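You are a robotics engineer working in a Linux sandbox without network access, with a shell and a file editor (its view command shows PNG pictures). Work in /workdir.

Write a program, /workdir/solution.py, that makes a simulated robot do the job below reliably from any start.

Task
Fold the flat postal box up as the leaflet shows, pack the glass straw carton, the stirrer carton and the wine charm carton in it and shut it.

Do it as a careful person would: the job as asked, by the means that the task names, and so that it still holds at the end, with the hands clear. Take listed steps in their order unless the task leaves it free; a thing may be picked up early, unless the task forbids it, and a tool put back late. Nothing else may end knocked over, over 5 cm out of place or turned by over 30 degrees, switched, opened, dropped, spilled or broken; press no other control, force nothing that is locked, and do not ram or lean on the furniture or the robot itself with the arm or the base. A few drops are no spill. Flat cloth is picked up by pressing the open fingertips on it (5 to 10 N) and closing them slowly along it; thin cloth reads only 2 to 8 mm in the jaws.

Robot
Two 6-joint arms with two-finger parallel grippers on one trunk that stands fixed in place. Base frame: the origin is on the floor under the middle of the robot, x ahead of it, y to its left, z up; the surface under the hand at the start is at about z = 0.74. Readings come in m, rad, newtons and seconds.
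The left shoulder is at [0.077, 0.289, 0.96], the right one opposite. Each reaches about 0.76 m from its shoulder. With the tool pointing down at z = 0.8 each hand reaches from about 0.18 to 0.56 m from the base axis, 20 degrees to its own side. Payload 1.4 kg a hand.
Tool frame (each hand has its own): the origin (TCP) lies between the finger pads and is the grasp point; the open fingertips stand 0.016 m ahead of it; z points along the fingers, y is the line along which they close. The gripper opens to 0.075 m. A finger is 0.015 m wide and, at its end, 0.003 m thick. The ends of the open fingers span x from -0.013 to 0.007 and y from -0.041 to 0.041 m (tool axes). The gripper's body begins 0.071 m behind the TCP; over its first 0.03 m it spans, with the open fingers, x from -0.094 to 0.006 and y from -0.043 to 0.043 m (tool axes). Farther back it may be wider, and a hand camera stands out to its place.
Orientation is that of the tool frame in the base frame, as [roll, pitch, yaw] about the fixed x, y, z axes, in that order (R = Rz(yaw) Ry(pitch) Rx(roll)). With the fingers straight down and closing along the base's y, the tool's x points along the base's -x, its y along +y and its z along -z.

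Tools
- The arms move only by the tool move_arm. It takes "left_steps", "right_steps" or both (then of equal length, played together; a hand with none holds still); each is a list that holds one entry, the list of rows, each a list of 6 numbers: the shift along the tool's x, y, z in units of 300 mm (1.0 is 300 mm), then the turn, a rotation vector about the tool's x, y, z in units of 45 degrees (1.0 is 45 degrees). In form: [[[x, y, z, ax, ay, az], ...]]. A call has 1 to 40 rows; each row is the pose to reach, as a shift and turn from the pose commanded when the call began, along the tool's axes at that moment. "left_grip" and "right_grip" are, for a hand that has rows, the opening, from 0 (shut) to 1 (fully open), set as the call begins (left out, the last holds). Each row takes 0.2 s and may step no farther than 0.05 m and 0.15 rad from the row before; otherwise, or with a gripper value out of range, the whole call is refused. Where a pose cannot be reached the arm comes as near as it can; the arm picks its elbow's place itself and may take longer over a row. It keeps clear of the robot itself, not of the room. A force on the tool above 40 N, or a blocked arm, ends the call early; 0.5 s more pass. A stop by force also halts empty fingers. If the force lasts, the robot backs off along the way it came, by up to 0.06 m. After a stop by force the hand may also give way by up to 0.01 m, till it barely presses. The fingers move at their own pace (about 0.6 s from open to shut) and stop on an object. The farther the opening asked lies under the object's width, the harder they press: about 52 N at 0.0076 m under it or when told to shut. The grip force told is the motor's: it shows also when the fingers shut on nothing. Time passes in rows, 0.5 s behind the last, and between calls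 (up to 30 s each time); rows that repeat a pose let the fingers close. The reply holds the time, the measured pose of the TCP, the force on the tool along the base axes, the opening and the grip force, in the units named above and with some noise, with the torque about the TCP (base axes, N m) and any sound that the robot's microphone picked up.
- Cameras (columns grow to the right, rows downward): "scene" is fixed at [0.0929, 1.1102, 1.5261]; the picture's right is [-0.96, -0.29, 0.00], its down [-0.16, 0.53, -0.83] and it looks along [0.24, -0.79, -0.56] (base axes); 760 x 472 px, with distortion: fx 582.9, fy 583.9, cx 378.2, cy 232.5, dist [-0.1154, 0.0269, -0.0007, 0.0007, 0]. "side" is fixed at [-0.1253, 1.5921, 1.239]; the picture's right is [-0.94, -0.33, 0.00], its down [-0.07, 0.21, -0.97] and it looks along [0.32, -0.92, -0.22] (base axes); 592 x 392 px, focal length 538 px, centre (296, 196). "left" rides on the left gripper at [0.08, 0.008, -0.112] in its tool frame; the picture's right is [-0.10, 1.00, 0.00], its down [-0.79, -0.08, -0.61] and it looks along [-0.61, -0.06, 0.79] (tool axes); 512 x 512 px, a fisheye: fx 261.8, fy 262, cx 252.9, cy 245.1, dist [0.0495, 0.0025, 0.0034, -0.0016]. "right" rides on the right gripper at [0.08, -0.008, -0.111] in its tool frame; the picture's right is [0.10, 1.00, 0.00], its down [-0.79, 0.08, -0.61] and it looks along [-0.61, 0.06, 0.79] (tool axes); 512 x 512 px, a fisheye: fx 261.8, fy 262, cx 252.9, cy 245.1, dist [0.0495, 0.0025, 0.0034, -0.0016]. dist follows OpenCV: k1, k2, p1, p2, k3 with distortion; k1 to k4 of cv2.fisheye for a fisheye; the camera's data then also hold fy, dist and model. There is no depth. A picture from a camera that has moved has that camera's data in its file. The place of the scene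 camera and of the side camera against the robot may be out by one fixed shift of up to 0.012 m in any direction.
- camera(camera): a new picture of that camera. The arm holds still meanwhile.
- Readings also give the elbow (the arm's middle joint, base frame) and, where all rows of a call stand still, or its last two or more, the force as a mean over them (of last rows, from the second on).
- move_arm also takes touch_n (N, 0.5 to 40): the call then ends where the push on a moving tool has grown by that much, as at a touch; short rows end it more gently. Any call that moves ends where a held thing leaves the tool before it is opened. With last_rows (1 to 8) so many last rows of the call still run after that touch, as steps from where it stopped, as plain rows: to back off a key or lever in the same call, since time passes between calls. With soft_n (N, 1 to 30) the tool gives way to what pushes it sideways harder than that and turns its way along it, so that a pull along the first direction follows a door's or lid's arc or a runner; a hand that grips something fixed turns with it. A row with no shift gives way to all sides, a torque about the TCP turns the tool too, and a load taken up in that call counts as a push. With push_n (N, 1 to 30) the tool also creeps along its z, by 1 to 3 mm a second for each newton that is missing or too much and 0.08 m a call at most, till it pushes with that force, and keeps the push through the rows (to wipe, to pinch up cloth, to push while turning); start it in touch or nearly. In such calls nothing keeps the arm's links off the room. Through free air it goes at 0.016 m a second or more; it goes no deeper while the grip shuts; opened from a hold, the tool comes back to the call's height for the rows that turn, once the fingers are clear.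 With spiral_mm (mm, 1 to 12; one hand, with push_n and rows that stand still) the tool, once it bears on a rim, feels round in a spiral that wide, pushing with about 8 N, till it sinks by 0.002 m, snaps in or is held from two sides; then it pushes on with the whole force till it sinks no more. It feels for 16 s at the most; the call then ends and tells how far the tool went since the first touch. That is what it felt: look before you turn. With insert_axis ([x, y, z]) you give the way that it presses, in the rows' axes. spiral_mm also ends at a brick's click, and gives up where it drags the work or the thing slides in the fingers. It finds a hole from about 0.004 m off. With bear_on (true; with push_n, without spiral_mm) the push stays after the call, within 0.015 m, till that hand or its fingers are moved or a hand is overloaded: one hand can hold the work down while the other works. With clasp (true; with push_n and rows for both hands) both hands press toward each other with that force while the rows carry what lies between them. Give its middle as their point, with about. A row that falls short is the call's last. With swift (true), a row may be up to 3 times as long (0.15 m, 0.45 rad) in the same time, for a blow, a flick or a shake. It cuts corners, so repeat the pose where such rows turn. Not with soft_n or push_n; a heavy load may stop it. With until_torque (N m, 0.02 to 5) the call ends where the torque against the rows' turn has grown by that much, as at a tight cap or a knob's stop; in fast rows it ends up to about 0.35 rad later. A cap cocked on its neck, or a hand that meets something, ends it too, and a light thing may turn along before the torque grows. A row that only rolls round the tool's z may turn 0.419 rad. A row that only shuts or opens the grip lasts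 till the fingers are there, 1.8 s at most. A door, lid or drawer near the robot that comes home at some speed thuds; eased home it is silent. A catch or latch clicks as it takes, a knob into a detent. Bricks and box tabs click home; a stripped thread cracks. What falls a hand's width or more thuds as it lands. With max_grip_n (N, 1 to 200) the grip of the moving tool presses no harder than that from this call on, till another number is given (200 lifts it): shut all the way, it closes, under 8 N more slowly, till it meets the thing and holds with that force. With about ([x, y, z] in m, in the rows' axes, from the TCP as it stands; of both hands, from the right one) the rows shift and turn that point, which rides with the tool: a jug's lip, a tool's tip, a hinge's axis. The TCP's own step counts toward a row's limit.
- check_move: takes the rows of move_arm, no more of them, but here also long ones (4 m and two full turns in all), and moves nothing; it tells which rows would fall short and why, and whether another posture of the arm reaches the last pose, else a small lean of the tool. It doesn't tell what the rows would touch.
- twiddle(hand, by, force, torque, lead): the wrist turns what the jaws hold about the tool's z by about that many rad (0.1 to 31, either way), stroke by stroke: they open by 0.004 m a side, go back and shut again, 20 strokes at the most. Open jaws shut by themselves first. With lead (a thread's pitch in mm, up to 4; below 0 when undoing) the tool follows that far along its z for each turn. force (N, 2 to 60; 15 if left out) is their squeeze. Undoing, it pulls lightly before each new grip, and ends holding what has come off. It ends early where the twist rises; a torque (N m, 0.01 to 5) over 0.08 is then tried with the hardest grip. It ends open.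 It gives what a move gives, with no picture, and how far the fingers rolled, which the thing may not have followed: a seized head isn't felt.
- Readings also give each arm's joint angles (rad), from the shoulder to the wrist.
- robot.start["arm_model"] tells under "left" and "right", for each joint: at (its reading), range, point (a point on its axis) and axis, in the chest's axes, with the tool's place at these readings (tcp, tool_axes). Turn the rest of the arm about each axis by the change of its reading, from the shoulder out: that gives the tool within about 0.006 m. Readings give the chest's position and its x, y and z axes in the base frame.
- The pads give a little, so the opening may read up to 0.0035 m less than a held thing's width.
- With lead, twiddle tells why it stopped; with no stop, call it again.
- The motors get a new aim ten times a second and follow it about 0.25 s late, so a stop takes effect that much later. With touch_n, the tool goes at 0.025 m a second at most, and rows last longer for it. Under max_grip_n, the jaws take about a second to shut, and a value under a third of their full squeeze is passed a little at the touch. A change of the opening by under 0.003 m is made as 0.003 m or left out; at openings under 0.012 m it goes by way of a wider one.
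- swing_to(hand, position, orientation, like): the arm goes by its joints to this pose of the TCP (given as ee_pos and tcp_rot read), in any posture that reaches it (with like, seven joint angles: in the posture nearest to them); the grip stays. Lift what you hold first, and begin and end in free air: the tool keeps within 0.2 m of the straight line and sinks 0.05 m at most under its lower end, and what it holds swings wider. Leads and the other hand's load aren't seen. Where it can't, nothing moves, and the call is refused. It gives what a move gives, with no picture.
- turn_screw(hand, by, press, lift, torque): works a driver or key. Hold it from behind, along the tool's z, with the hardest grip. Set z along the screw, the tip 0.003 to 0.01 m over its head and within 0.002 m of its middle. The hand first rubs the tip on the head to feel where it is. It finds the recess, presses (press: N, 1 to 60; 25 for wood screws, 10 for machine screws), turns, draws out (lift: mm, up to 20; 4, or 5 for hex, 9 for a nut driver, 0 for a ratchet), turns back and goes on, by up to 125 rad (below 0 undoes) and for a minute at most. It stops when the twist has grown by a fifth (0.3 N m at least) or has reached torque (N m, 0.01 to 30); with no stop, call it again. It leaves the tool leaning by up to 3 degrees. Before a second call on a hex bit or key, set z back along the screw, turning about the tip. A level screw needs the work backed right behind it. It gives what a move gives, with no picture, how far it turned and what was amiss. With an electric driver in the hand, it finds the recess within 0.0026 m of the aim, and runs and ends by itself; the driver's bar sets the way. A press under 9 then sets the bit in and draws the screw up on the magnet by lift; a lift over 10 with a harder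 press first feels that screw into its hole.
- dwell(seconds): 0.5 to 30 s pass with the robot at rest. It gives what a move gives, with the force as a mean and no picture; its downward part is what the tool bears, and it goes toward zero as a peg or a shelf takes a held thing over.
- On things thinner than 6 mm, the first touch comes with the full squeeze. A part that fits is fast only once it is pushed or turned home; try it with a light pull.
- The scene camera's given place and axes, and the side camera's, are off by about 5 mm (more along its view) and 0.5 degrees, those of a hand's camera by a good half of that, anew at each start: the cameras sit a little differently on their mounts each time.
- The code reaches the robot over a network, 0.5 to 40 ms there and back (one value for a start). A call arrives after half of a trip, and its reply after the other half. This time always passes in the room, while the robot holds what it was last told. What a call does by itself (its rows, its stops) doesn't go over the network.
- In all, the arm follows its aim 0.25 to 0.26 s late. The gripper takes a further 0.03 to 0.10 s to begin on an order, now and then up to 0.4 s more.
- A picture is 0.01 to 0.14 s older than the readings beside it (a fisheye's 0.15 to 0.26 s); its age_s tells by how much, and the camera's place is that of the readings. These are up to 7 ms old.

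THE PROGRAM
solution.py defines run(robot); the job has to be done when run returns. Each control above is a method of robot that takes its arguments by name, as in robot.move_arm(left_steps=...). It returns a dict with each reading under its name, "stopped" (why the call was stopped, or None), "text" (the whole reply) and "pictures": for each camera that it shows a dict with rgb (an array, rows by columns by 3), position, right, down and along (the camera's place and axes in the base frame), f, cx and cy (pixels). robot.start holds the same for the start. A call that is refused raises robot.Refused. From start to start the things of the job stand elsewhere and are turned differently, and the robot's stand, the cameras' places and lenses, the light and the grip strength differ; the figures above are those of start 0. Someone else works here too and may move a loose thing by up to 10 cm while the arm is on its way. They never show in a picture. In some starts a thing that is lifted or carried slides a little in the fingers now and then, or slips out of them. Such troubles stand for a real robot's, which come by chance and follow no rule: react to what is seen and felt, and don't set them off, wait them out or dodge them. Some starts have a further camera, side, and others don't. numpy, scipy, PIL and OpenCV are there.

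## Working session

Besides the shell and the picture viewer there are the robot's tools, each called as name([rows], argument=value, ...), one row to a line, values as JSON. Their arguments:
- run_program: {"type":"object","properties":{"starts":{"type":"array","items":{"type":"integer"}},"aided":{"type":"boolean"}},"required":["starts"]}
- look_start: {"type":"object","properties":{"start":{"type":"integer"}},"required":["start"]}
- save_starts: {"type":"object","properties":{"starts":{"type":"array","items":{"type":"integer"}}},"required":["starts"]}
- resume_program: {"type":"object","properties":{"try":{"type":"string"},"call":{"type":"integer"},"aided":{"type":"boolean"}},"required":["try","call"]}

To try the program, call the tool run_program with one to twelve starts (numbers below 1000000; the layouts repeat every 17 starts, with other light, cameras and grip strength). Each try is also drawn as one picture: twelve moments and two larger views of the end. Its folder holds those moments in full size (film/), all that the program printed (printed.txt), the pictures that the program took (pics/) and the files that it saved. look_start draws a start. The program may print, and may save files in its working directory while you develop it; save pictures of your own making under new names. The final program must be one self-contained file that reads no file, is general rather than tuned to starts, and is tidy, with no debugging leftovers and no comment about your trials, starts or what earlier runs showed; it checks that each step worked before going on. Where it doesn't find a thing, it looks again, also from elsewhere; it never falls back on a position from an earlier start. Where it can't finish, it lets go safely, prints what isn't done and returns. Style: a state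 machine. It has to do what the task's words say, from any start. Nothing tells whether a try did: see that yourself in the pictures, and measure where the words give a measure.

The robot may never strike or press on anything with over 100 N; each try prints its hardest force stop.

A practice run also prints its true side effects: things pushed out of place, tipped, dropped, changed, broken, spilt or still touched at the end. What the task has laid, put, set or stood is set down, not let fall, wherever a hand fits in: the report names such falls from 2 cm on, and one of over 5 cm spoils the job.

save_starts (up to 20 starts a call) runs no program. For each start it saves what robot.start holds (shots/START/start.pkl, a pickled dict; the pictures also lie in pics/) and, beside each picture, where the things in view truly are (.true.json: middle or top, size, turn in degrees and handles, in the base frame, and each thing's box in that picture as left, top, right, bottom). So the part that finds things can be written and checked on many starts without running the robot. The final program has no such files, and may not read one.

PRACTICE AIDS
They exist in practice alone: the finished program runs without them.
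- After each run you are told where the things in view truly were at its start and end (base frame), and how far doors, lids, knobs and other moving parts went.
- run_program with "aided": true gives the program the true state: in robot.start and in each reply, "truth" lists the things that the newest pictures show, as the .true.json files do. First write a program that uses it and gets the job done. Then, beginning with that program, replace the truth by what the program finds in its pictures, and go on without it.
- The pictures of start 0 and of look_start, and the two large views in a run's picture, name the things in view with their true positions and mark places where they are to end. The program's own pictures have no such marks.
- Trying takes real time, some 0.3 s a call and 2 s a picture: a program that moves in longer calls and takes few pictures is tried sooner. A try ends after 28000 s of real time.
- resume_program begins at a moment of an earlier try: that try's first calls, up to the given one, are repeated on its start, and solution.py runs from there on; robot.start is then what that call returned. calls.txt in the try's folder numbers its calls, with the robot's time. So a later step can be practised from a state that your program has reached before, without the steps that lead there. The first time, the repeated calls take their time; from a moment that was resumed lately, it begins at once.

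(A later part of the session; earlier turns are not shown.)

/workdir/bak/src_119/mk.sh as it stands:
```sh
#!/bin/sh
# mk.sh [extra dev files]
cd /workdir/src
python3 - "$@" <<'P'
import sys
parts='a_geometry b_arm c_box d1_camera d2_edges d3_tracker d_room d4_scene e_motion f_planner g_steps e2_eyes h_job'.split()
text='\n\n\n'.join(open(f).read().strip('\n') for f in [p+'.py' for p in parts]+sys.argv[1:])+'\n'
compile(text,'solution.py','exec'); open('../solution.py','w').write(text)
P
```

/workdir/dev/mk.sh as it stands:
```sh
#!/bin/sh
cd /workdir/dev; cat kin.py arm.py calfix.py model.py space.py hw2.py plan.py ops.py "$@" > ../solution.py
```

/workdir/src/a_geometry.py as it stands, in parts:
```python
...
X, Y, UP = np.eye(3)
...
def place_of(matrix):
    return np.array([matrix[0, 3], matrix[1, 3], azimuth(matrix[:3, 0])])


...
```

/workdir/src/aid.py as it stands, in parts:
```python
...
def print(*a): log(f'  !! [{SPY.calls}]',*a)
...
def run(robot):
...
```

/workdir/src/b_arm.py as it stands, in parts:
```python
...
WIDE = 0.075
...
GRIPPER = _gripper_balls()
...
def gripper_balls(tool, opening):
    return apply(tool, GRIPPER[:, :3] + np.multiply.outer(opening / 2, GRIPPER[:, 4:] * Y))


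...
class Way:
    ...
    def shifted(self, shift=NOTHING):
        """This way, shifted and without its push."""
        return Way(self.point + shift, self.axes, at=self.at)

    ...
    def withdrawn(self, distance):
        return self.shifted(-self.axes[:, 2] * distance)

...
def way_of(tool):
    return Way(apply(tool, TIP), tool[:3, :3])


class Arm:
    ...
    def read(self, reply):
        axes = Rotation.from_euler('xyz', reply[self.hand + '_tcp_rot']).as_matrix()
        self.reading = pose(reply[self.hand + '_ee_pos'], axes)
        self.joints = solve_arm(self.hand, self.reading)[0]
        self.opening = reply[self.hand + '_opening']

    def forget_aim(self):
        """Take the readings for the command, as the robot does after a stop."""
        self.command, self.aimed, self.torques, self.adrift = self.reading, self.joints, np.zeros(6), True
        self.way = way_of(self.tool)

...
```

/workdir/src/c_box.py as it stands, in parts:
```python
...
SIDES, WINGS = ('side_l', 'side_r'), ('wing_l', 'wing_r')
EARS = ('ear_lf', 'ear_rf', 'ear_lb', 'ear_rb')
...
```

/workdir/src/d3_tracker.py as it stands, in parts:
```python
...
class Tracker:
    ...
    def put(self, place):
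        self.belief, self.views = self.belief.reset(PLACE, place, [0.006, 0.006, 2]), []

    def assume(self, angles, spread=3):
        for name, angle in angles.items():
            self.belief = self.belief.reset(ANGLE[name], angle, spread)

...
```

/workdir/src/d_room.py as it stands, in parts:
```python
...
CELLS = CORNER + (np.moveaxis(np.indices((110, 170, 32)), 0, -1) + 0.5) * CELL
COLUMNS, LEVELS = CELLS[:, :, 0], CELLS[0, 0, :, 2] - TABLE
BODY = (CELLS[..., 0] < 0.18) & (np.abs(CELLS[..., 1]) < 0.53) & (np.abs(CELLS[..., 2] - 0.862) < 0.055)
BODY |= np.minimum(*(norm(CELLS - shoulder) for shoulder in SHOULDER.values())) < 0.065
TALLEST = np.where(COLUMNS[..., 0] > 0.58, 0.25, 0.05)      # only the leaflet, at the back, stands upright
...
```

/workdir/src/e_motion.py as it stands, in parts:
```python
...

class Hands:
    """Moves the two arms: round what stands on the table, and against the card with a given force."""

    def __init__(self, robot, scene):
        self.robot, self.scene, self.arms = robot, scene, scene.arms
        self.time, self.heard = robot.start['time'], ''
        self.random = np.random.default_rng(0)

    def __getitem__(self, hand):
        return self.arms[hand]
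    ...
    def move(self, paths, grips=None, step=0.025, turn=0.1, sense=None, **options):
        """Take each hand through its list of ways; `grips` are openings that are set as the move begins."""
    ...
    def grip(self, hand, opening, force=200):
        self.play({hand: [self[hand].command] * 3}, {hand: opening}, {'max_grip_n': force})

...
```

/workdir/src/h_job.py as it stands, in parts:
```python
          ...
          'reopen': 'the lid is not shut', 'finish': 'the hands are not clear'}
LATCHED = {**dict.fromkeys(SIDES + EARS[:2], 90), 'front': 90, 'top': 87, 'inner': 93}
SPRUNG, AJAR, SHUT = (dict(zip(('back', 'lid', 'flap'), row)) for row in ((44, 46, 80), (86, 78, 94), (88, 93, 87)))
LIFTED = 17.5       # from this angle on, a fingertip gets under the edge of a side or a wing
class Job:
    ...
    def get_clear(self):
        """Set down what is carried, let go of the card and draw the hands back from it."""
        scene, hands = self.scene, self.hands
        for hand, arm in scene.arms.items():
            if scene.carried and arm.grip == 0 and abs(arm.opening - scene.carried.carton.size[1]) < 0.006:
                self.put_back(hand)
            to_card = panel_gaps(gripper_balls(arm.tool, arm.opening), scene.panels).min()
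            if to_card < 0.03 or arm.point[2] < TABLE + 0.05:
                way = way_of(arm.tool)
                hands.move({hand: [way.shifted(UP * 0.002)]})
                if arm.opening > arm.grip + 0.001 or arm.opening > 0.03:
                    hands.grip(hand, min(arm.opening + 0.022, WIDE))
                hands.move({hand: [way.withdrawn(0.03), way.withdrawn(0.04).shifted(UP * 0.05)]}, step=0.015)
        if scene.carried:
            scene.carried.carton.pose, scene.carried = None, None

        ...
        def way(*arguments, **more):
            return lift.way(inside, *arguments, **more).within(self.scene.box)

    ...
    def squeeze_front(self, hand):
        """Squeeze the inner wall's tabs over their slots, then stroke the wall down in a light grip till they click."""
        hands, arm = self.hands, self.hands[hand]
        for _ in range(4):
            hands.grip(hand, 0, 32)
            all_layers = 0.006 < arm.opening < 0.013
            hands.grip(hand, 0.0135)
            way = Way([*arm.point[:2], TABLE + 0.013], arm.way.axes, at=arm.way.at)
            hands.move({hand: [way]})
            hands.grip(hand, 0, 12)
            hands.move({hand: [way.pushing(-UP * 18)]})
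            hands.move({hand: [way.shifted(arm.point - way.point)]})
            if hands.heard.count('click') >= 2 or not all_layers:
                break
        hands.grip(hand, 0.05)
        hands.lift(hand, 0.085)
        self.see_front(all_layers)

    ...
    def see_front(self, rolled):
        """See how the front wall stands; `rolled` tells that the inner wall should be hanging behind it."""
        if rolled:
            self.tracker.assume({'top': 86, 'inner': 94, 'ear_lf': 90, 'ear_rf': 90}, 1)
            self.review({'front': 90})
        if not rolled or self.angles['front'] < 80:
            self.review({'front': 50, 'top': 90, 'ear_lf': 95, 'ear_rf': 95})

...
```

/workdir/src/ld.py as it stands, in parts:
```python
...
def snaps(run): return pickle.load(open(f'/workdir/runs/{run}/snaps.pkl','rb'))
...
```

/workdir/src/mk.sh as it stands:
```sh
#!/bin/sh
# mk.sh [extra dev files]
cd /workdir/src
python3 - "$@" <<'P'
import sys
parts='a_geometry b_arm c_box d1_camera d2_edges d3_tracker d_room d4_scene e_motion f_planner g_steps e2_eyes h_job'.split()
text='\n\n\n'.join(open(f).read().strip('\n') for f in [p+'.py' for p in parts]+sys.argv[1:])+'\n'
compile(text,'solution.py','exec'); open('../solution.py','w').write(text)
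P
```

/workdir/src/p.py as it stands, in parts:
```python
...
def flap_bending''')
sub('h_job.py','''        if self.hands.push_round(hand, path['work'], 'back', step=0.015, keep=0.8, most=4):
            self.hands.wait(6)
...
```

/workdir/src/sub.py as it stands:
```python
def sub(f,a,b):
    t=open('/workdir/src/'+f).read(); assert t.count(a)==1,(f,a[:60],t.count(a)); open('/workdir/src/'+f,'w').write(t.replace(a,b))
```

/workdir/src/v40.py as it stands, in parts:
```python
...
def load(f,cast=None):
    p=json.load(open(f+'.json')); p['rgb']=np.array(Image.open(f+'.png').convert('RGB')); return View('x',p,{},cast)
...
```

```bash
cd /workdir/src; cat aid.py; cat ../runs/119_start84/printed.txt | head; grep -n "Trouble\|TROUBLE\|In state" ../runs/119_start84/log.txt | head -20
```

```text
# ---- development only
import pickle,time,glob,traceback
np.set_printoptions(precision=3,suppress=True,linewidth=200)
LOG=open('log.txt','w'); EVENTS=[]; SNAPS={}
def log(*a): __builtins__['print'](*a,file=LOG,flush=True) if isinstance(__builtins__,dict) else __builtins__.print(*a,file=LOG,flush=True)
def print(*a): log(f'  !! [{SPY.calls}]',*a)
def short(angles,names=None): return ' '.join(f'{n}={a:.0f}' for n,a in angles.items() if (n in names if names is not None else abs(a)>0.6))
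class Spy:
    def __init__(s,robot): s.robot,s.start,s.Refused=robot,robot.start,robot.Refused; s.calls=0; s.seen={}; s.rec=[]; s.note(robot.start,'start',{})
    def note(s,r,name,a):
        s.last=r; s.now={t['name']:t for t in r.get('truth') or []}; s.seen.update(s.now)
        if name not in ('start','camera'):
            A=JOB.scene.arms; s.rec.append(dict(call=s.calls,name=name,time=r['time'],angles=true_angles(s.now),place=true_place(s.now) if 'flat postal box' in s.now else None,box=JOB.scene.box,
              ways={h:vars(A[h].way) for h in SIDE},points={h:A[h].point for h in SIDE},r={k:v for k,v in r.items() if k not in('pictures','truth','text')},cartons={n:t for n,t in s.now.items() if 'carton' in n}))
        for k in r:
            if k=='heard' or 'reach' in k or 'leant' in k or k=='stopped' and r[k]: log(f'   [{s.calls}] {k[:22]}: {str(r[k])[:110]}')
    def __getattr__(s,name):
        def call(**a):
            s.calls+=1; r=getattr(s.robot,name)(**a); s.note(r,name,a); return r
        return call
def plain(o):
    if isinstance(o,Room): return ('@','Room',dict(heights=o.heights,edge=o.edge))
    if isinstance(o,Tracker): return ('@','Tracker',dict(belief=tuple(o.belief),doubts=dict(o.doubts),usual=dict(o.usual_quality),fixed=set(o.fixed)))
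    if isinstance(o,(Arm,Way,Scene,Carton)): return ('@',type(o).__name__,plain(vars(o)))
    if isinstance(o,View): return ('@','View',o.id)
    if isinstance(o,Load): return None
    if type(o) is dict: return {k:plain(v) for k,v in o.items()}
    if type(o) is list: return [plain(v) for v in o]
    return o
def revive(o):
    if type(o) is tuple and len(o)==3 and isinstance(o[0],str) and o[0]=='@':
        if o[1]=='Room': return Room(**o[2])
        if o[1]=='Tracker': return o[2]
        x=object.__new__(globals()[o[1]]); vars(x).update(revive(o[2])); return x
    if type(o) is dict: return {k:revive(v) for k,v in o.items()}
    if type(o) is list: return [revive(v) for v in o]
    return o
def spy_on(cls,name,before=None,after=None):
    f=getattr(cls,name)
    def g(self,*a,**k):
        if before: before(self,*a,**k)
        r=f(self,*a,**k)
        if after: after(self,r,*a,**k)
        return r
    g.__name__=name; setattr(cls,name,g)
def viewed(view,r,camera,picture,arms,usual=None):
    p=dict(picture); p['rgb']=cv2.imencode('.png',np.ascontiguousarray(p['rgb'][...,::-1]))[1]; view.id=sum(e[0]=='see' for e in EVENTS)
    EVENTS.append(('see',camera,p,dict(call=SPY.calls,truth=dict(SPY.now),seen=dict(SPY.seen),arms={h:{k:v for k,v in vars(a).items() if k!='way'} for h,a in arms.items()},carried=bool(JOB.scene.carried),usual=usual)))
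spy_on(View,'__init__',after=viewed)
DEPTH=[0]
def recorded(cls,name):
    f=getattr(cls,name)
    def g(self,*a):
        if not DEPTH[0]: EVENTS.append(('call',name,plain([JOB.scene.cartons.index(x) if isinstance(x,Carton) else x for x in a])))
        DEPTH[0]+=1
        try: return f(self,*a)
        finally: DEPTH[0]-=1
    setattr(cls,name,g)
for _n in 'put assume fix expect follow search calibrate resolve'.split(): recorded(Tracker,_n)
for _n in 'find furnish see_grip'.split(): recorded(Scene,_n)
def place_error():
    if 'flat postal box' not in SPY.seen: return ''
    d=place_of(JOB.scene.box)-true_place(SPY.seen); return 'err %.0f %.0f %.1f'%(d[0]*1e3,d[1]*1e3,wrap(d[2]))
QS=[]
spy_on(Tracker,'accept',lambda t,m:QS.append(m.view.name[0]+'%.1f'%quality(m)))
def qs(): s=' '.join(QS); QS.clear(); return s
spy_on(Tracker,'follow',after=lambda t,r,v:r or log(f'   [{SPY.calls}] view {v.id} {v.name} does not fit'))
spy_on(Tracker,'search',after=lambda t,r,v:log(f'   [{SPY.calls}] search',r,qs(),place_error()))
spy_on(Tracker,'calibrate',after=lambda t,r,v:log(f'   [{SPY.calls}] calibrate',r,len(v),qs(),place_error()))
def found(scene,r,c,views,*a):
    T=SPY.seen.get(c.name)
    if not r or len(views)==1: log(f'   [{SPY.calls}] {c.name[:7]}',r,'' if not r or not T or 'yaw' not in T else 'err %s %.0f tilt %.0f'%(np.round((apply(c.pose,UP*c.size[2]/2)-T['centre'])*1e3),(azimuth(c.pose[:3,0])-T['yaw']+90)%180-90,T['tilt']))
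spy_on(Scene,'find',after=found)
spy_on(Carton,'shows_at',after=lambda c,r,*a:r or log(f'   [{SPY.calls}] {c.name[:7]} does not show'))
GRIP=[0]
spy_on(Scene,'see_grip',lambda s,v:GRIP.__setitem__(0,s.carried.grip),lambda s,r,v:log('   grip slid',np.round((s.carried.grip.point-GRIP[0].point)*1e3,1),np.round(np.degrees(rotation_vector(s.carried.grip.axes@GRIP[0].axes.T)),1)))
def planned(job,plan,make):
    R=job.scene.box[:3,:3]; z=lambda st:next(iter(st.path(job.scene).values()))[0].way.axes[:,2]@R
    HEAD.append(f'plan {plan.score:.1f} {plan.worker.hand[0]} z{np.round(z(plan.worker),1)} at {np.round(place_of(job.scene.box),2)}')
def peak(first,names):
    return ' '.join(f"^{max([k['angles'][n] for k in SPY.rec if k['call']>first and n in k['angles']],default=-1):.0f}" for n in names)
MARK=[0]; HEAD=[]
def counted(job,what,most): MARK[0]=SPY.calls; log(f'[{SPY.calls}] t={job.hands.time:.0f} cpu={time.process_time():.0f} {what}')
def released(job,r,expected):
    T=true_angles(SPY.seen); A=job.angles
    log('  ',' '.join(HEAD),'->',peak(MARK[0],expected),'|',' '.join(f'{n} {A[n]:.0f}/{T.get(n,np.nan):.0f}' for n in A if n in expected or abs(A[n]-T.get(n,A[n]))>7),'|',qs(),place_error()); HEAD.clear()
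spy_on(Job,'prepare',after=planned); spy_on(Job,'count',counted); spy_on(Job,'review',after=released)
spy_on(Eyes,'sees_into_box',after=lambda e,r:log(f'   [{SPY.calls}] sees into box',r,'open' if r else ''))
spy_on(Hands,'push_round',after=lambda h,r,*a,**k:r or log('  slipped',SPY.calls))
class Enough(BaseException): pass
def snap(name):
    def before(job):
        if SPY.calls not in SNAPS: SNAPS[SPY.calls]=dict(state=name,scene=plain(job.scene),tries=dict(job.tries),seen=dict(SPY.seen),heard=job.hands.heard,casts=dict(job.eyes.casts))
        if name==globals().get('UNTIL'): raise Enough
    return before
for _n in UNDONE: spy_on(Job,_n,snap(_n))
def run(robot):
    global SPY,JOB
    SPY=Spy(robot); JOB=job=Job(SPY)
    try:
        if 'RESUME' in globals():
            def when(r): return abs([k['time'] for k in pickle.load(open(f'/workdir/runs/{r[0]}/rec.pkl','rb')) if k['call']<=r[1]][-1]-robot.start['time'])
            R=min(RESUME,key=when) if isinstance(RESUME,list) else RESUME; log('resume',R)
            k=pickle.load(open(f'/workdir/runs/{R[0]}/snaps.pkl','rb'))[R[1]]; SPY.calls=R[1]; SPY.seen={**k['seen'],**SPY.seen}; job.hands.heard=k['heard']
            old=vars(revive(k['scene'])); job.scene.arms.update(old.pop('arms')); t=old.pop('tracker'); vars(job.scene).update(old)
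            for c in job.scene.cartons: c.berth=getattr(c,'berth',None)
            job.tracker.belief=Belief(*t['belief']); job.tracker.usual_quality.update(t['usual']); job.tracker.fixed=t.get('fixed',set()); job.eyes.casts=k.get('casts',{}); job.survey=getattr(job,k['state']); job.stage=job.survey; job.survey=lambda:job.stage
            EVENTS.append(('resume',k['scene']))
        experiment(job) if 'experiment' in globals() else job.run()
    except Enough: log('enough')
    except Exception: log(traceback.format_exc()[-900:])
    finally:
        log(f'end [{SPY.calls}] t={job.hands.time:.0f} cpu={time.process_time():.0f}',short(true_angles(SPY.seen)))
        for n,o in dict(events=EVENTS,snaps=SNAPS,rec=SPY.rec).items(): pickle.dump(o,open(n+'.pkl','wb'))
41:  !! [522] In state fold_front: an arm fell short of its way.
44:  !! [525] In state recover: an arm fell short of its way.
53:  !! [534] In state recover: an arm fell short of its way.
56:  !! [537] In state recover: an arm fell short of its way.
61:  !! [542] In state recover: an arm fell short of its way.
64:  !! [545] In state recover: an arm fell short of its way.
73:  !! [554] In state recover: an arm fell short of its way.
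82:  !! [563] In state recover: an arm fell short of its way.
85:  !! [566] In state recover: an arm fell short of its way.
88:  !! [569] In state recover: an arm fell short of its way.
91:  !! [572] In state recover: an arm fell short of its way.
```

```bash
cd /workdir/src; sed -n 34,62p ../runs/119_start84/log.txt | cut -c1-260; python3 - <<'E'
import pickle
S=pickle.load(open('/workdir/runs/119_start84/snaps.pkl','rb')); print({k:v['state'] for k,v in S.items()})
R=pickle.load(open('/workdir/runs/119_start84/rec.pkl','rb'))
for k in R:
    if 521<=k['call']<=526: print(k['call'],{a:b for a,b in k['r'].items() if 'left' not in a and 'chest' not in a and 'joint' not in a})
E
cat /tmp/s0.txt /tmp/s1.txt | wc -l; grep -h "BAD\|NO" /tmp/s?.txt
```

```text
   plan 2.0 l z[-0. -0. -1.] at [ 0.39  0.25 94.41] -> ^37 | front 16/18 | l1.1 l1.3 l1.2 err -12 4 0.2
[436] t=833 cpu=57 rolling the front wall
[436] t=833 cpu=58 sliding the box
    -> ^91 | side_r 92/91 | l1.0 l1.2 l1.1 err -12 3 0.1
   [490] stopped: stopped in row 2 (right hand): the held thing left the tool; the commanded pose is now the measured one
   [521] right hand out of reac: row 2 (row 2: the arm would meet the robot's body; short by 0.02 m and 0.052 rad)
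   [522] right hand out of reac: row 1 (row 1: the arm would meet the robot's body; short by 0.021 m and 0.052 rad)
  !! [522] In state fold_front: an arm fell short of its way.
   [523] right hand out of reac: row 1 (row 1: the arm would meet the robot's body; short by 0.013 m and 0.017 rad)
   [525] right hand out of reac: row 1 (row 1: the arm would meet the robot's body; short by 0.021 m and 0.0 rad)
  !! [525] In state recover: an arm fell short of its way.
   [526] right hand out of reac: row 1 (row 1: the arm would meet the robot's body; short by 0.012 m and 0.017 rad)
   [528] right hand out of reac: row 1 (row 1: the arm would meet the robot's body; short by 0.02 m and 0.0 rad)
   [529] right hand out of reac: row 1 (row 1: the arm would meet the robot's body; short by 0.014 m and 0.0 rad)
   [530] right hand out of reac: row 1 (row 1: the arm would meet the robot's body; short by 0.02 m and 0.017 rad)
   [531] right hand out of reac: row 1 (row 1: the arm would meet the robot's body; short by 0.015 m and 0.0 rad)
   [532] right hand out of reac: row 1 (row 1: the arm would meet the robot's body; short by 0.014 m and 0.0 rad)
   [533] right hand out of reac: row 1 (row 1: the arm would meet the robot's body; short by 0.015 m and 0.0 rad)
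   [534] right hand out of reac: row 1 (row 1: the arm would meet the robot's body; short by 0.045 m and 0.017 rad)
  !! [534] In state recover: an arm fell short of its way.
   [535] right hand out of reac: row 1 (row 1: the arm would meet the robot's body; short by 0.009 m and 0.017 rad)
   [537] right hand out of reac: row 1 (row 1: the arm would meet the robot's body; short by 0.022 m and 0.0 rad)
  !! [537] In state recover: an arm fell short of its way.
   [538] right hand out of reac: row 1 (row 1: the arm would meet the robot's body; short by 0.012 m and 0.017 rad)
   [540] right hand out of reac: row 1 (row 1: the arm would meet the robot's body; short by 0.02 m and 0.0 rad)
   [541] right hand out of reac: row 1 (row 1: the arm would meet the robot's body; short by 0.014 m and 0.0 rad)
   [542] right hand out of reac: row 1 (row 1: the arm would meet the robot's body; short by 0.021 m and 0.017 rad)
  !! [542] In state recover: an arm fell short of its way.
   [543] right hand out of reac: row 1 (row 1: the arm would meet the robot's body; short by 0.013 m and 0.017 rad)
{0: 'survey', 41: 'fold_sides', 63: 'fold_sides', 85: 'fold_sides', 134: 'fold_sides', 157: 'fold_sides', 179: 'fold_sides', 201: 'fold_sides', 250: 'fold_sides', 291: 'fold_ears', 314: 'fold_ears', 337: 'fold_ears', 361: 'fold_ears', 402: 'fold_ears', 436: 'fold_front'}
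521 {'stopped': None, 'time': 958.6, 'right_ee_pos': [0.3255, 0.2137, 0.7798], 'right_tcp_rot': [3.07, 0.573, -2.89], 'right_contact_force': [1.4, 3.2, 17.6], 'right_torque': [-0.21, -0.04, 0.12], 'right_opening': 0.0091, 'right_grasp_force': 18.3, 'right_elbow': [0.1651, -0.0629, 1.0719], 'right hand out of reach, approached as far as the arm can': "row 2 (row 2: the arm would meet the robot's body; short by 0.02 m and 0.052 rad)"}
522 {'stopped': None, 'time': 959.4, 'right_ee_pos': [0.3255, 0.2135, 0.7797], 'right_tcp_rot': [3.07, 0.571, -2.89], 'right_contact_force': [1.1, 2.7, 17.6], 'right_torque': [-0.26, -0.03, 0.07], 'right_opening': 0.0091, 'right_grasp_force': 18.2, 'right_elbow': [0.1651, -0.0629, 1.0719], 'right hand out of reach, approached as far as the arm can': "row 1 (row 1: the arm would meet the robot's body; short by 0.021 m and 0.052 rad)"}
523 {'stopped': None, 'time': 960.1, 'right_ee_pos': [0.3255, 0.2135, 0.7797], 'right_tcp_rot': [3.07, 0.571, -2.89], 'right_contact_force': [0.6, 3.7, 17.0], 'right_torque': [-0.23, 0.04, 0.09], 'right_opening': 0.0091, 'right_grasp_force': 18.1, 'right_elbow': [0.1651, -0.0629, 1.0719], 'right hand out of reach, approached as far as the arm can': "row 1 (row 1: the arm would meet the robot's body; short by 0.013 m and 0.017 rad)"}
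524 {'stopped': None, 'time': 961.5, 'right_ee_pos': [0.3223, 0.2046, 0.7705], 'right_tcp_rot': [3.105, 0.55, -2.876], 'right_contact_force': [-1.1, -5.0, 15.5], 'right_mean force': [-0.69, -3.29, 15.6], 'right_torque': [0.07, -0.02, 0.06], 'right_opening': 0.0308, 'right_grasp_force': 0.1, 'right_elbow': [0.1658, -0.063, 1.07]}
525 {'stopped': None, 'time': 962.2, 'right_ee_pos': [0.3223, 0.2046, 0.7705], 'right_tcp_rot': [3.105, 0.55, -2.876], 'right_contact_force': [-0.9, -5.0, 15.9], 'right_torque': [0.14, -0.06, 0.06], 'right_opening': 0.0308, 'right_grasp_force': 0.1, 'right_elbow': [0.1658, -0.063, 1.07], 'right hand out of reach, approached as far as the arm can': "row 1 (row 1: the arm would meet the robot's body; short by 0.021 m and 0.0 rad)"}
526 {'stopped': None, 'time': 962.9, 'right_ee_pos': [0.3223, 0.2046, 0.7705], 'right_tcp_rot': [3.105, 0.55, -2.876], 'right_contact_force': [-2.1, -5.6, 15.9], 'right_torque': [0.13, -0.05, 0.03], 'right_opening': 0.0308, 'right_grasp_force': 0.1, 'right_elbow': [0.1658, -0.063, 1.07], 'right hand out of reach, approached as far as the arm can': "row 1 (row 1: the arm would meet the robot's body; short by 0.012 m and 0.017 rad)"}
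4
```

```bash
cd /workdir/src; cat > /tmp/e1.py <<'E'
from sub import sub
sub('d_room.py','''BODY = (CELLS[..., 0] < 0.18) & (np.abs(CELLS[..., 1]) < 0.53) & (np.abs(CELLS[..., 2] - 0.862) < 0.055)
''','''BODY_FRONT = 0.18
BODY = (CELLS[..., 0] < BODY_FRONT) & (np.abs(CELLS[..., 1]) < 0.53) & (np.abs(CELLS[..., 2] - 0.862) < 0.055)
''')
sub('e_motion.py','''class Hands:
''','''def off_body(way):
    """The way, shifted ahead as far as is needed for the gripper to rise from it past the robot's body."""
    balls = gripper_balls(way.tool, WIDE)
    lacks = BODY_FRONT + 0.025 + GRIPPER[:, 3] - balls[:, 0]
    return way.shifted(X * lacks[balls[:, 2] < 0.95].max(initial=0))


class Hands:
''')
sub('h_job.py','''                way = way_of(arm.tool)
                hands.move({hand: [way.shifted(UP * 0.002)]})
                if arm.opening > arm.grip + 0.001 or arm.opening > 0.03:
                    hands.grip(hand, min(arm.opening + 0.022, WIDE))
                hands.move({hand: [way.withdrawn(0.03), way.withdrawn(0.04).shifted(UP * 0.05)]}, step=0.015)
''','''                way = off_body(way_of(arm.tool))
                hands.move({hand: [way.shifted(UP * 0.002)]})
                if arm.opening > arm.grip + 0.001 or arm.opening > 0.03:
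                    hands.grip(hand, min(arm.opening + 0.022, WIDE))
                away = [off_body(way.withdrawn(0.03)), off_body(way.withdrawn(0.04)).shifted(UP * 0.05)]
                hands.move({hand: away}, step=0.015)
''')
E
PYTHONPATH=. python3 /tmp/e1.py; cat > /tmp/res.py <<'E'
RESUME=('119_start84',436)
UNTIL='fold_wings'
E
./mk.sh truth.py aid.py /tmp/res.py; cat /tmp/s0.txt /tmp/s1.txt
```

```text
0 0 ok  0.002 s 1.19/169 r 1.05/151 l 1.00/202 all 1.15 t 16
2 2 ok  0.007 s 1.20/217 r 1.07/147 l 1.04/154 all 1.20 t 15
4 4 ok  0.006 s 1.24/189 l 0.90/183 r 0.30/41 all 1.07 t 13
6 6 ok  0.010 s 1.02/162 l 1.03/229 r 0.62/46 all 1.06 t 14
1 1 ok  0.002 s 1.25/229 r 1.11/157 l 1.03/210 all 1.21 t 17
3 3 ok  0.006 s 1.21/207 l 0.99/174 r 0.14/63 all 1.03 t 14
5 5 ok  0.004 s 1.21/183 l 1.18/219 r 0.23/37 all 1.18 t 13
```

```bash
cd /workdir/src; cat > /tmp/res.py <<'E'
RESUME=('119_start84',436)
UNTIL='fold_wings'
def experiment(job):
    for h,a in job.scene.arms.items(): a.read(job.hands.robot.start); a.forget_aim()
    job.scene.arms['right'].grip=0
    k=[k for k in pickle.load(open('/workdir/runs/119_start84/rec.pkl','rb')) if k['call']==522][0]
    job.tracker.put(place_of(k['box'])); job.handled=['front','top']; job.last_step='rolling the front wall'; job.hands.heard=''
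    job.stage=job.fold_front; job.survey=job.recover
    job.run()
E
./mk.sh truth.py aid.py /tmp/res.py
```

```text
(no output)
```

resume_program(try="119_start84", call=522, aided=true)

```text
start 84: the program ran to its end; ended at 1354 s after 239 calls; force stops 0; side effects: none; picture: runs/124_start84/film.png
truly, at the start (base frame, m): flat postal box middle [0.409, 0.248, 0.741], turned -79.0 degrees; glass straw carton middle [0.516, -0.158, 0.753], turned -167.0 degrees; flat postal box inside top [0.411, 0.248, 0.743], turned -79.0 degrees; stirrer carton middle [0.503, -0.085, 0.753], turned -170.0 degrees; wine charm carton middle [0.49, -0.013, 0.754], turned -173.0 degrees; flat postal box front wall middle [0.307, 0.228, 0.741], turned to -0.0 degrees (shut 90.0, open 0.0); flat postal box wall top middle [0.278, 0.222, 0.741], turned to -0.0 degrees (shut 90.0, open 0.0); flat postal box inner wall middle [0.249, 0.216, 0.741], turned to 0.0 degrees (shut 90.0, open 0.0); flat postal box right front ear middle [0.333, 0.102, 0.741], turned to -0.0 degrees (shut 90.0, open 0.0); flat postal box right side middle [0.433, 0.122, 0.741], turned to 0.0 degrees (shut 90.0, open 0.0); flat postal box left front ear middle [0.284, 0.354, 0.741], turned to -0.0 degrees (shut 90.0, open 0.0); flat postal box left side middle [0.384, 0.373, 0.741], turned to 0.0 degrees (shut 90.0, open 0.0); flat postal box back wall middle [0.51, 0.267, 0.741], turned to -0.0 degrees (shut 90.0, open 0.0); flat postal box right back ear middle [0.534, 0.141, 0.741], turned to 0.0 degrees (shut 90.0, open 0.0); yellow t-shirt middle [0.579, -0.328, 0.772], its own corners (two of the hem, then the upper outer ends) [[0.575, -0.249, 0.741], [0.583,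 -0.321, 0.741], [0.481, -0.377, 0.741], [0.656, -0.273, 0.741]], the middle of its top edge [0.557, -0.412, 0.745], 20% lying open; flat postal box left back ear middle [0.485, 0.393, 0.741], turned to 0.0 degrees (shut 90.0, open 0.0)
truly, at the end (base frame, m): flat postal box middle [0.28, 0.149, 0.742], turned 28.0 degrees; glass straw carton middle [0.516, -0.158, 0.753], turned -167.0 degrees; flat postal box inside top [0.279, 0.15, 0.743], turned 28.0 degrees; stirrer carton middle [0.503, -0.085, 0.753], turned -170.0 degrees; wine charm carton middle [0.49, -0.013, 0.754], turned -173.0 degrees; flat postal box wall top middle [0.314, 0.084, 0.795], turned to 87.0 degrees (shut 90.0, open 0.0); flat postal box left front ear middle [0.251, 0.05, 0.768], turned to 89.6 degrees (shut 90.0, open 0.0); flat postal box front wall middle [0.316, 0.081, 0.768], turned to 89.5 degrees (shut 90.0, open 0.0); flat postal box inner wall middle [0.312, 0.087, 0.769], turned to 92.2 degrees (shut 90.0, open 0.0); flat postal box right front ear middle [0.378, 0.117, 0.768], turned to 89.6 degrees (shut 90.0, open 0.0); flat postal box left side middle [0.191, 0.101, 0.768], turned to 90.9 degrees (shut 90.0, open 0.0); flat postal box right side middle [0.369, 0.196, 0.768], turned to 90.9 degrees (shut 90.0, open 0.0); flat postal box left back ear middle [0.183, 0.178, 0.768], turned to 93.7 degrees (shut 90.0, open 0.0); flat postal box right back ear middle [0.31, 0.245, 0.768], turned to 94.2 degrees (shut 90.0, open 0.0); flat postal box back wall middle [0.231, 0.24, 0.742], turned to -0.0 degrees (shut 90.0, open 0.0); white order tray middle [0.503, -0.085, 0.746], turned -170.0 degrees
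truly, parts that move: flat postal box front wall turns from 90 (shut) to 0 (open) degrees: -0 at the start, -2.3 to 90.7 on the way, 89.5 at the end; flat postal box wall top turns from 90 (shut) to 0 (open) degrees: -0 at the start, -0.3 to 98.8 on the way, 87 at the end; flat postal box inner wall turns from 90 (shut) to 0 (open) degrees: 0 at the start, 0 to 110 on the way, 92.2 at the end; flat postal box right front ear turns from 90 (shut) to 0 (open) degrees: -0 at the start, -75 to 161.3 on the way, 89.6 at the end; flat postal box right side turns from 90 (shut) to 0 (open) degrees: 0 at the start, 0 to 160 on the way, 90.9 at the end; flat postal box left front ear turns from 90 (shut) to 0 (open) degrees: -0 at the start, -63.3 to 160.9 on the way, 89.6 at the end; flat postal box left side turns from 90 (shut) to 0 (open) degrees: 0 at the start, 0 to 158 on the way, 90.9 at the end; flat postal box back wall turns from 90 (shut) to 0 (open) degrees: -0 at the start, -1.8 to 0.7 on the way, -0 at the end
```

```bash
cd /workdir/src; cut -c1-220 ../runs/124_start84/log.txt | head -40; cat /tmp/s0.txt /tmp/s1.txt | wc -l; grep -h "BAD\|NO" /tmp/s?.txt
```

```text
   [0] right hand out of reac: row 1 (row 1: the arm would meet the robot's body; short by 0.021 m and 0.052 rad)
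resume ('119_start84', 436)
   [437] heard: click, click
   [443] view 0 right does not fit
   [446] search True s1.2 r0.8 l0.8 err -11 1 -0.1
   [449] view 3 right does not fit
   [452] search True s1.2 l0.7 r0.3 err -12 -0 -0.5
[452] t=991 cpu=34 rolling the front wall
   plan 1.6 r z[ 0.4  0.  -0.9] at [  0.3    0.11 118.84] -> ^90 | front 90/90 | l0.6 r0.5 r1.2 r0.9 err -11 4 -0.0
[512] t=1103 cpu=35 seating the front wall
   plan 2.0 l z[ 0.1  0.  -1. ] at [  0.3    0.12 118.99] -> ^90 | front 90/90 | l0.9 l0.9 l0.8 err -12 3 0.1
[525] t=1130 cpu=36 clamping the front wall
   plan 2.0 l z[ 0.  0. -1.] at [  0.3    0.12 119.13] -> ^90 | front 90/90 | l1.3 l0.8 l0.8 err -10 3 0.3
[562] t=1183 cpu=37 seating the front wall
   plan 2.0 l z[ 0.1  0.  -1. ] at [  0.29   0.13 118.95] -> ^90 | front 90/90 | l0.9 l0.9 l0.8 err -11 3 0.1
[575] t=1204 cpu=38 clamping the front wall
   plan 2.0 l z[ 0.  0. -1.] at [  0.29   0.13 118.78] -> ^90 | front 90/90 | l1.2 l0.7 l1.0 err -11 3 0.3
[612] t=1258 cpu=39 seating the front wall
   plan 2.0 l z[ 0.1 -0.  -1. ] at [  0.28   0.14 118.59] -> ^90 | front 88/90 | l1.0 l0.9 l1.2 err -11 3 0.3
[625] t=1278 cpu=39 clamping the front wall
   plan 2.0 l z[ 0.  0. -1.] at [  0.28   0.14 118.58] -> ^90 | front 90/90 | l1.3 l0.7 l1.1 err -10 2 0.4
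[662] t=1334 cpu=40 seating the front wall
   plan 2.0 l z[ 0.1 -0.  -1. ] at [  0.27   0.15 118.42] -> ^90 | front 90/90 | l1.0 l0.9 l1.1 err -11 3 0.3
  !! [675] The front wall stands, but its two tabs were not both heard to click home.
enough
end [675] t=1354 cpu=41 front=90 top=87 inner=92 ear_rf=90 side_r=91 ear_lf=90 side_l=91 ear_rb=94 ear_lb=94
90
321 15 ok BAD 0.031 s 1.20/191 l 1.03/192 r 0.23/69 all 1.04 t 17
```

```bash
cd /workdir/src; cat > /tmp/e1.py <<'E'
from sub import sub
sub('h_job.py','''        hands, arm = self.hands, self.hands[hand]
        for _ in range(4):
''','''        hands, arm = self.hands, self.hands[hand]
        self.tracker.assume(ROLLED, 1)
        for _ in range(4):
''')
sub('h_job.py','''            self.tracker.assume({'top': 86, 'inner': 94, 'ear_lf': 90, 'ear_rf': 90}, 1)
''','''            self.tracker.assume(ROLLED, 1)
''')
sub('h_job.py','''LATCHED = {**dict.fromkeys(SIDES + EARS[:2], 90), 'front': 90, 'top': 87, 'inner': 93}
''','''ROLLED = {**dict.fromkeys(EARS[:2], 90), 'front': 90, 'top': 87, 'inner': 93}
LATCHED = {**dict.fromkeys(SIDES, 90), **ROLLED}
''')
E
PYTHONPATH=. python3 /tmp/e1.py; grep -n "^EARS\|^SIDES\|EARS =\|SIDES," c_box.py; sleep 200; cat /tmp/s0.txt /tmp/s1.txt | wc -l; grep -h "BAD\|NO" /tmp/s?.txt; cat /tmp/s?.txt | awk '{print $(NF-2)}' | sort -n | head -5; ./mk.sh truth.py aid.py
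```

```text
48:SIDES, WINGS = ('side_l', 'side_r'), ('wing_l', 'wing_r')
49:EARS = ('ear_lf', 'ear_rf', 'ear_lb', 'ear_rb')
116
321 15 ok BAD 0.031 s 1.20/191 l 1.03/192 r 0.23/69 all 1.04 t 17
0.76
0.84
0.89
0.97
0.99
```

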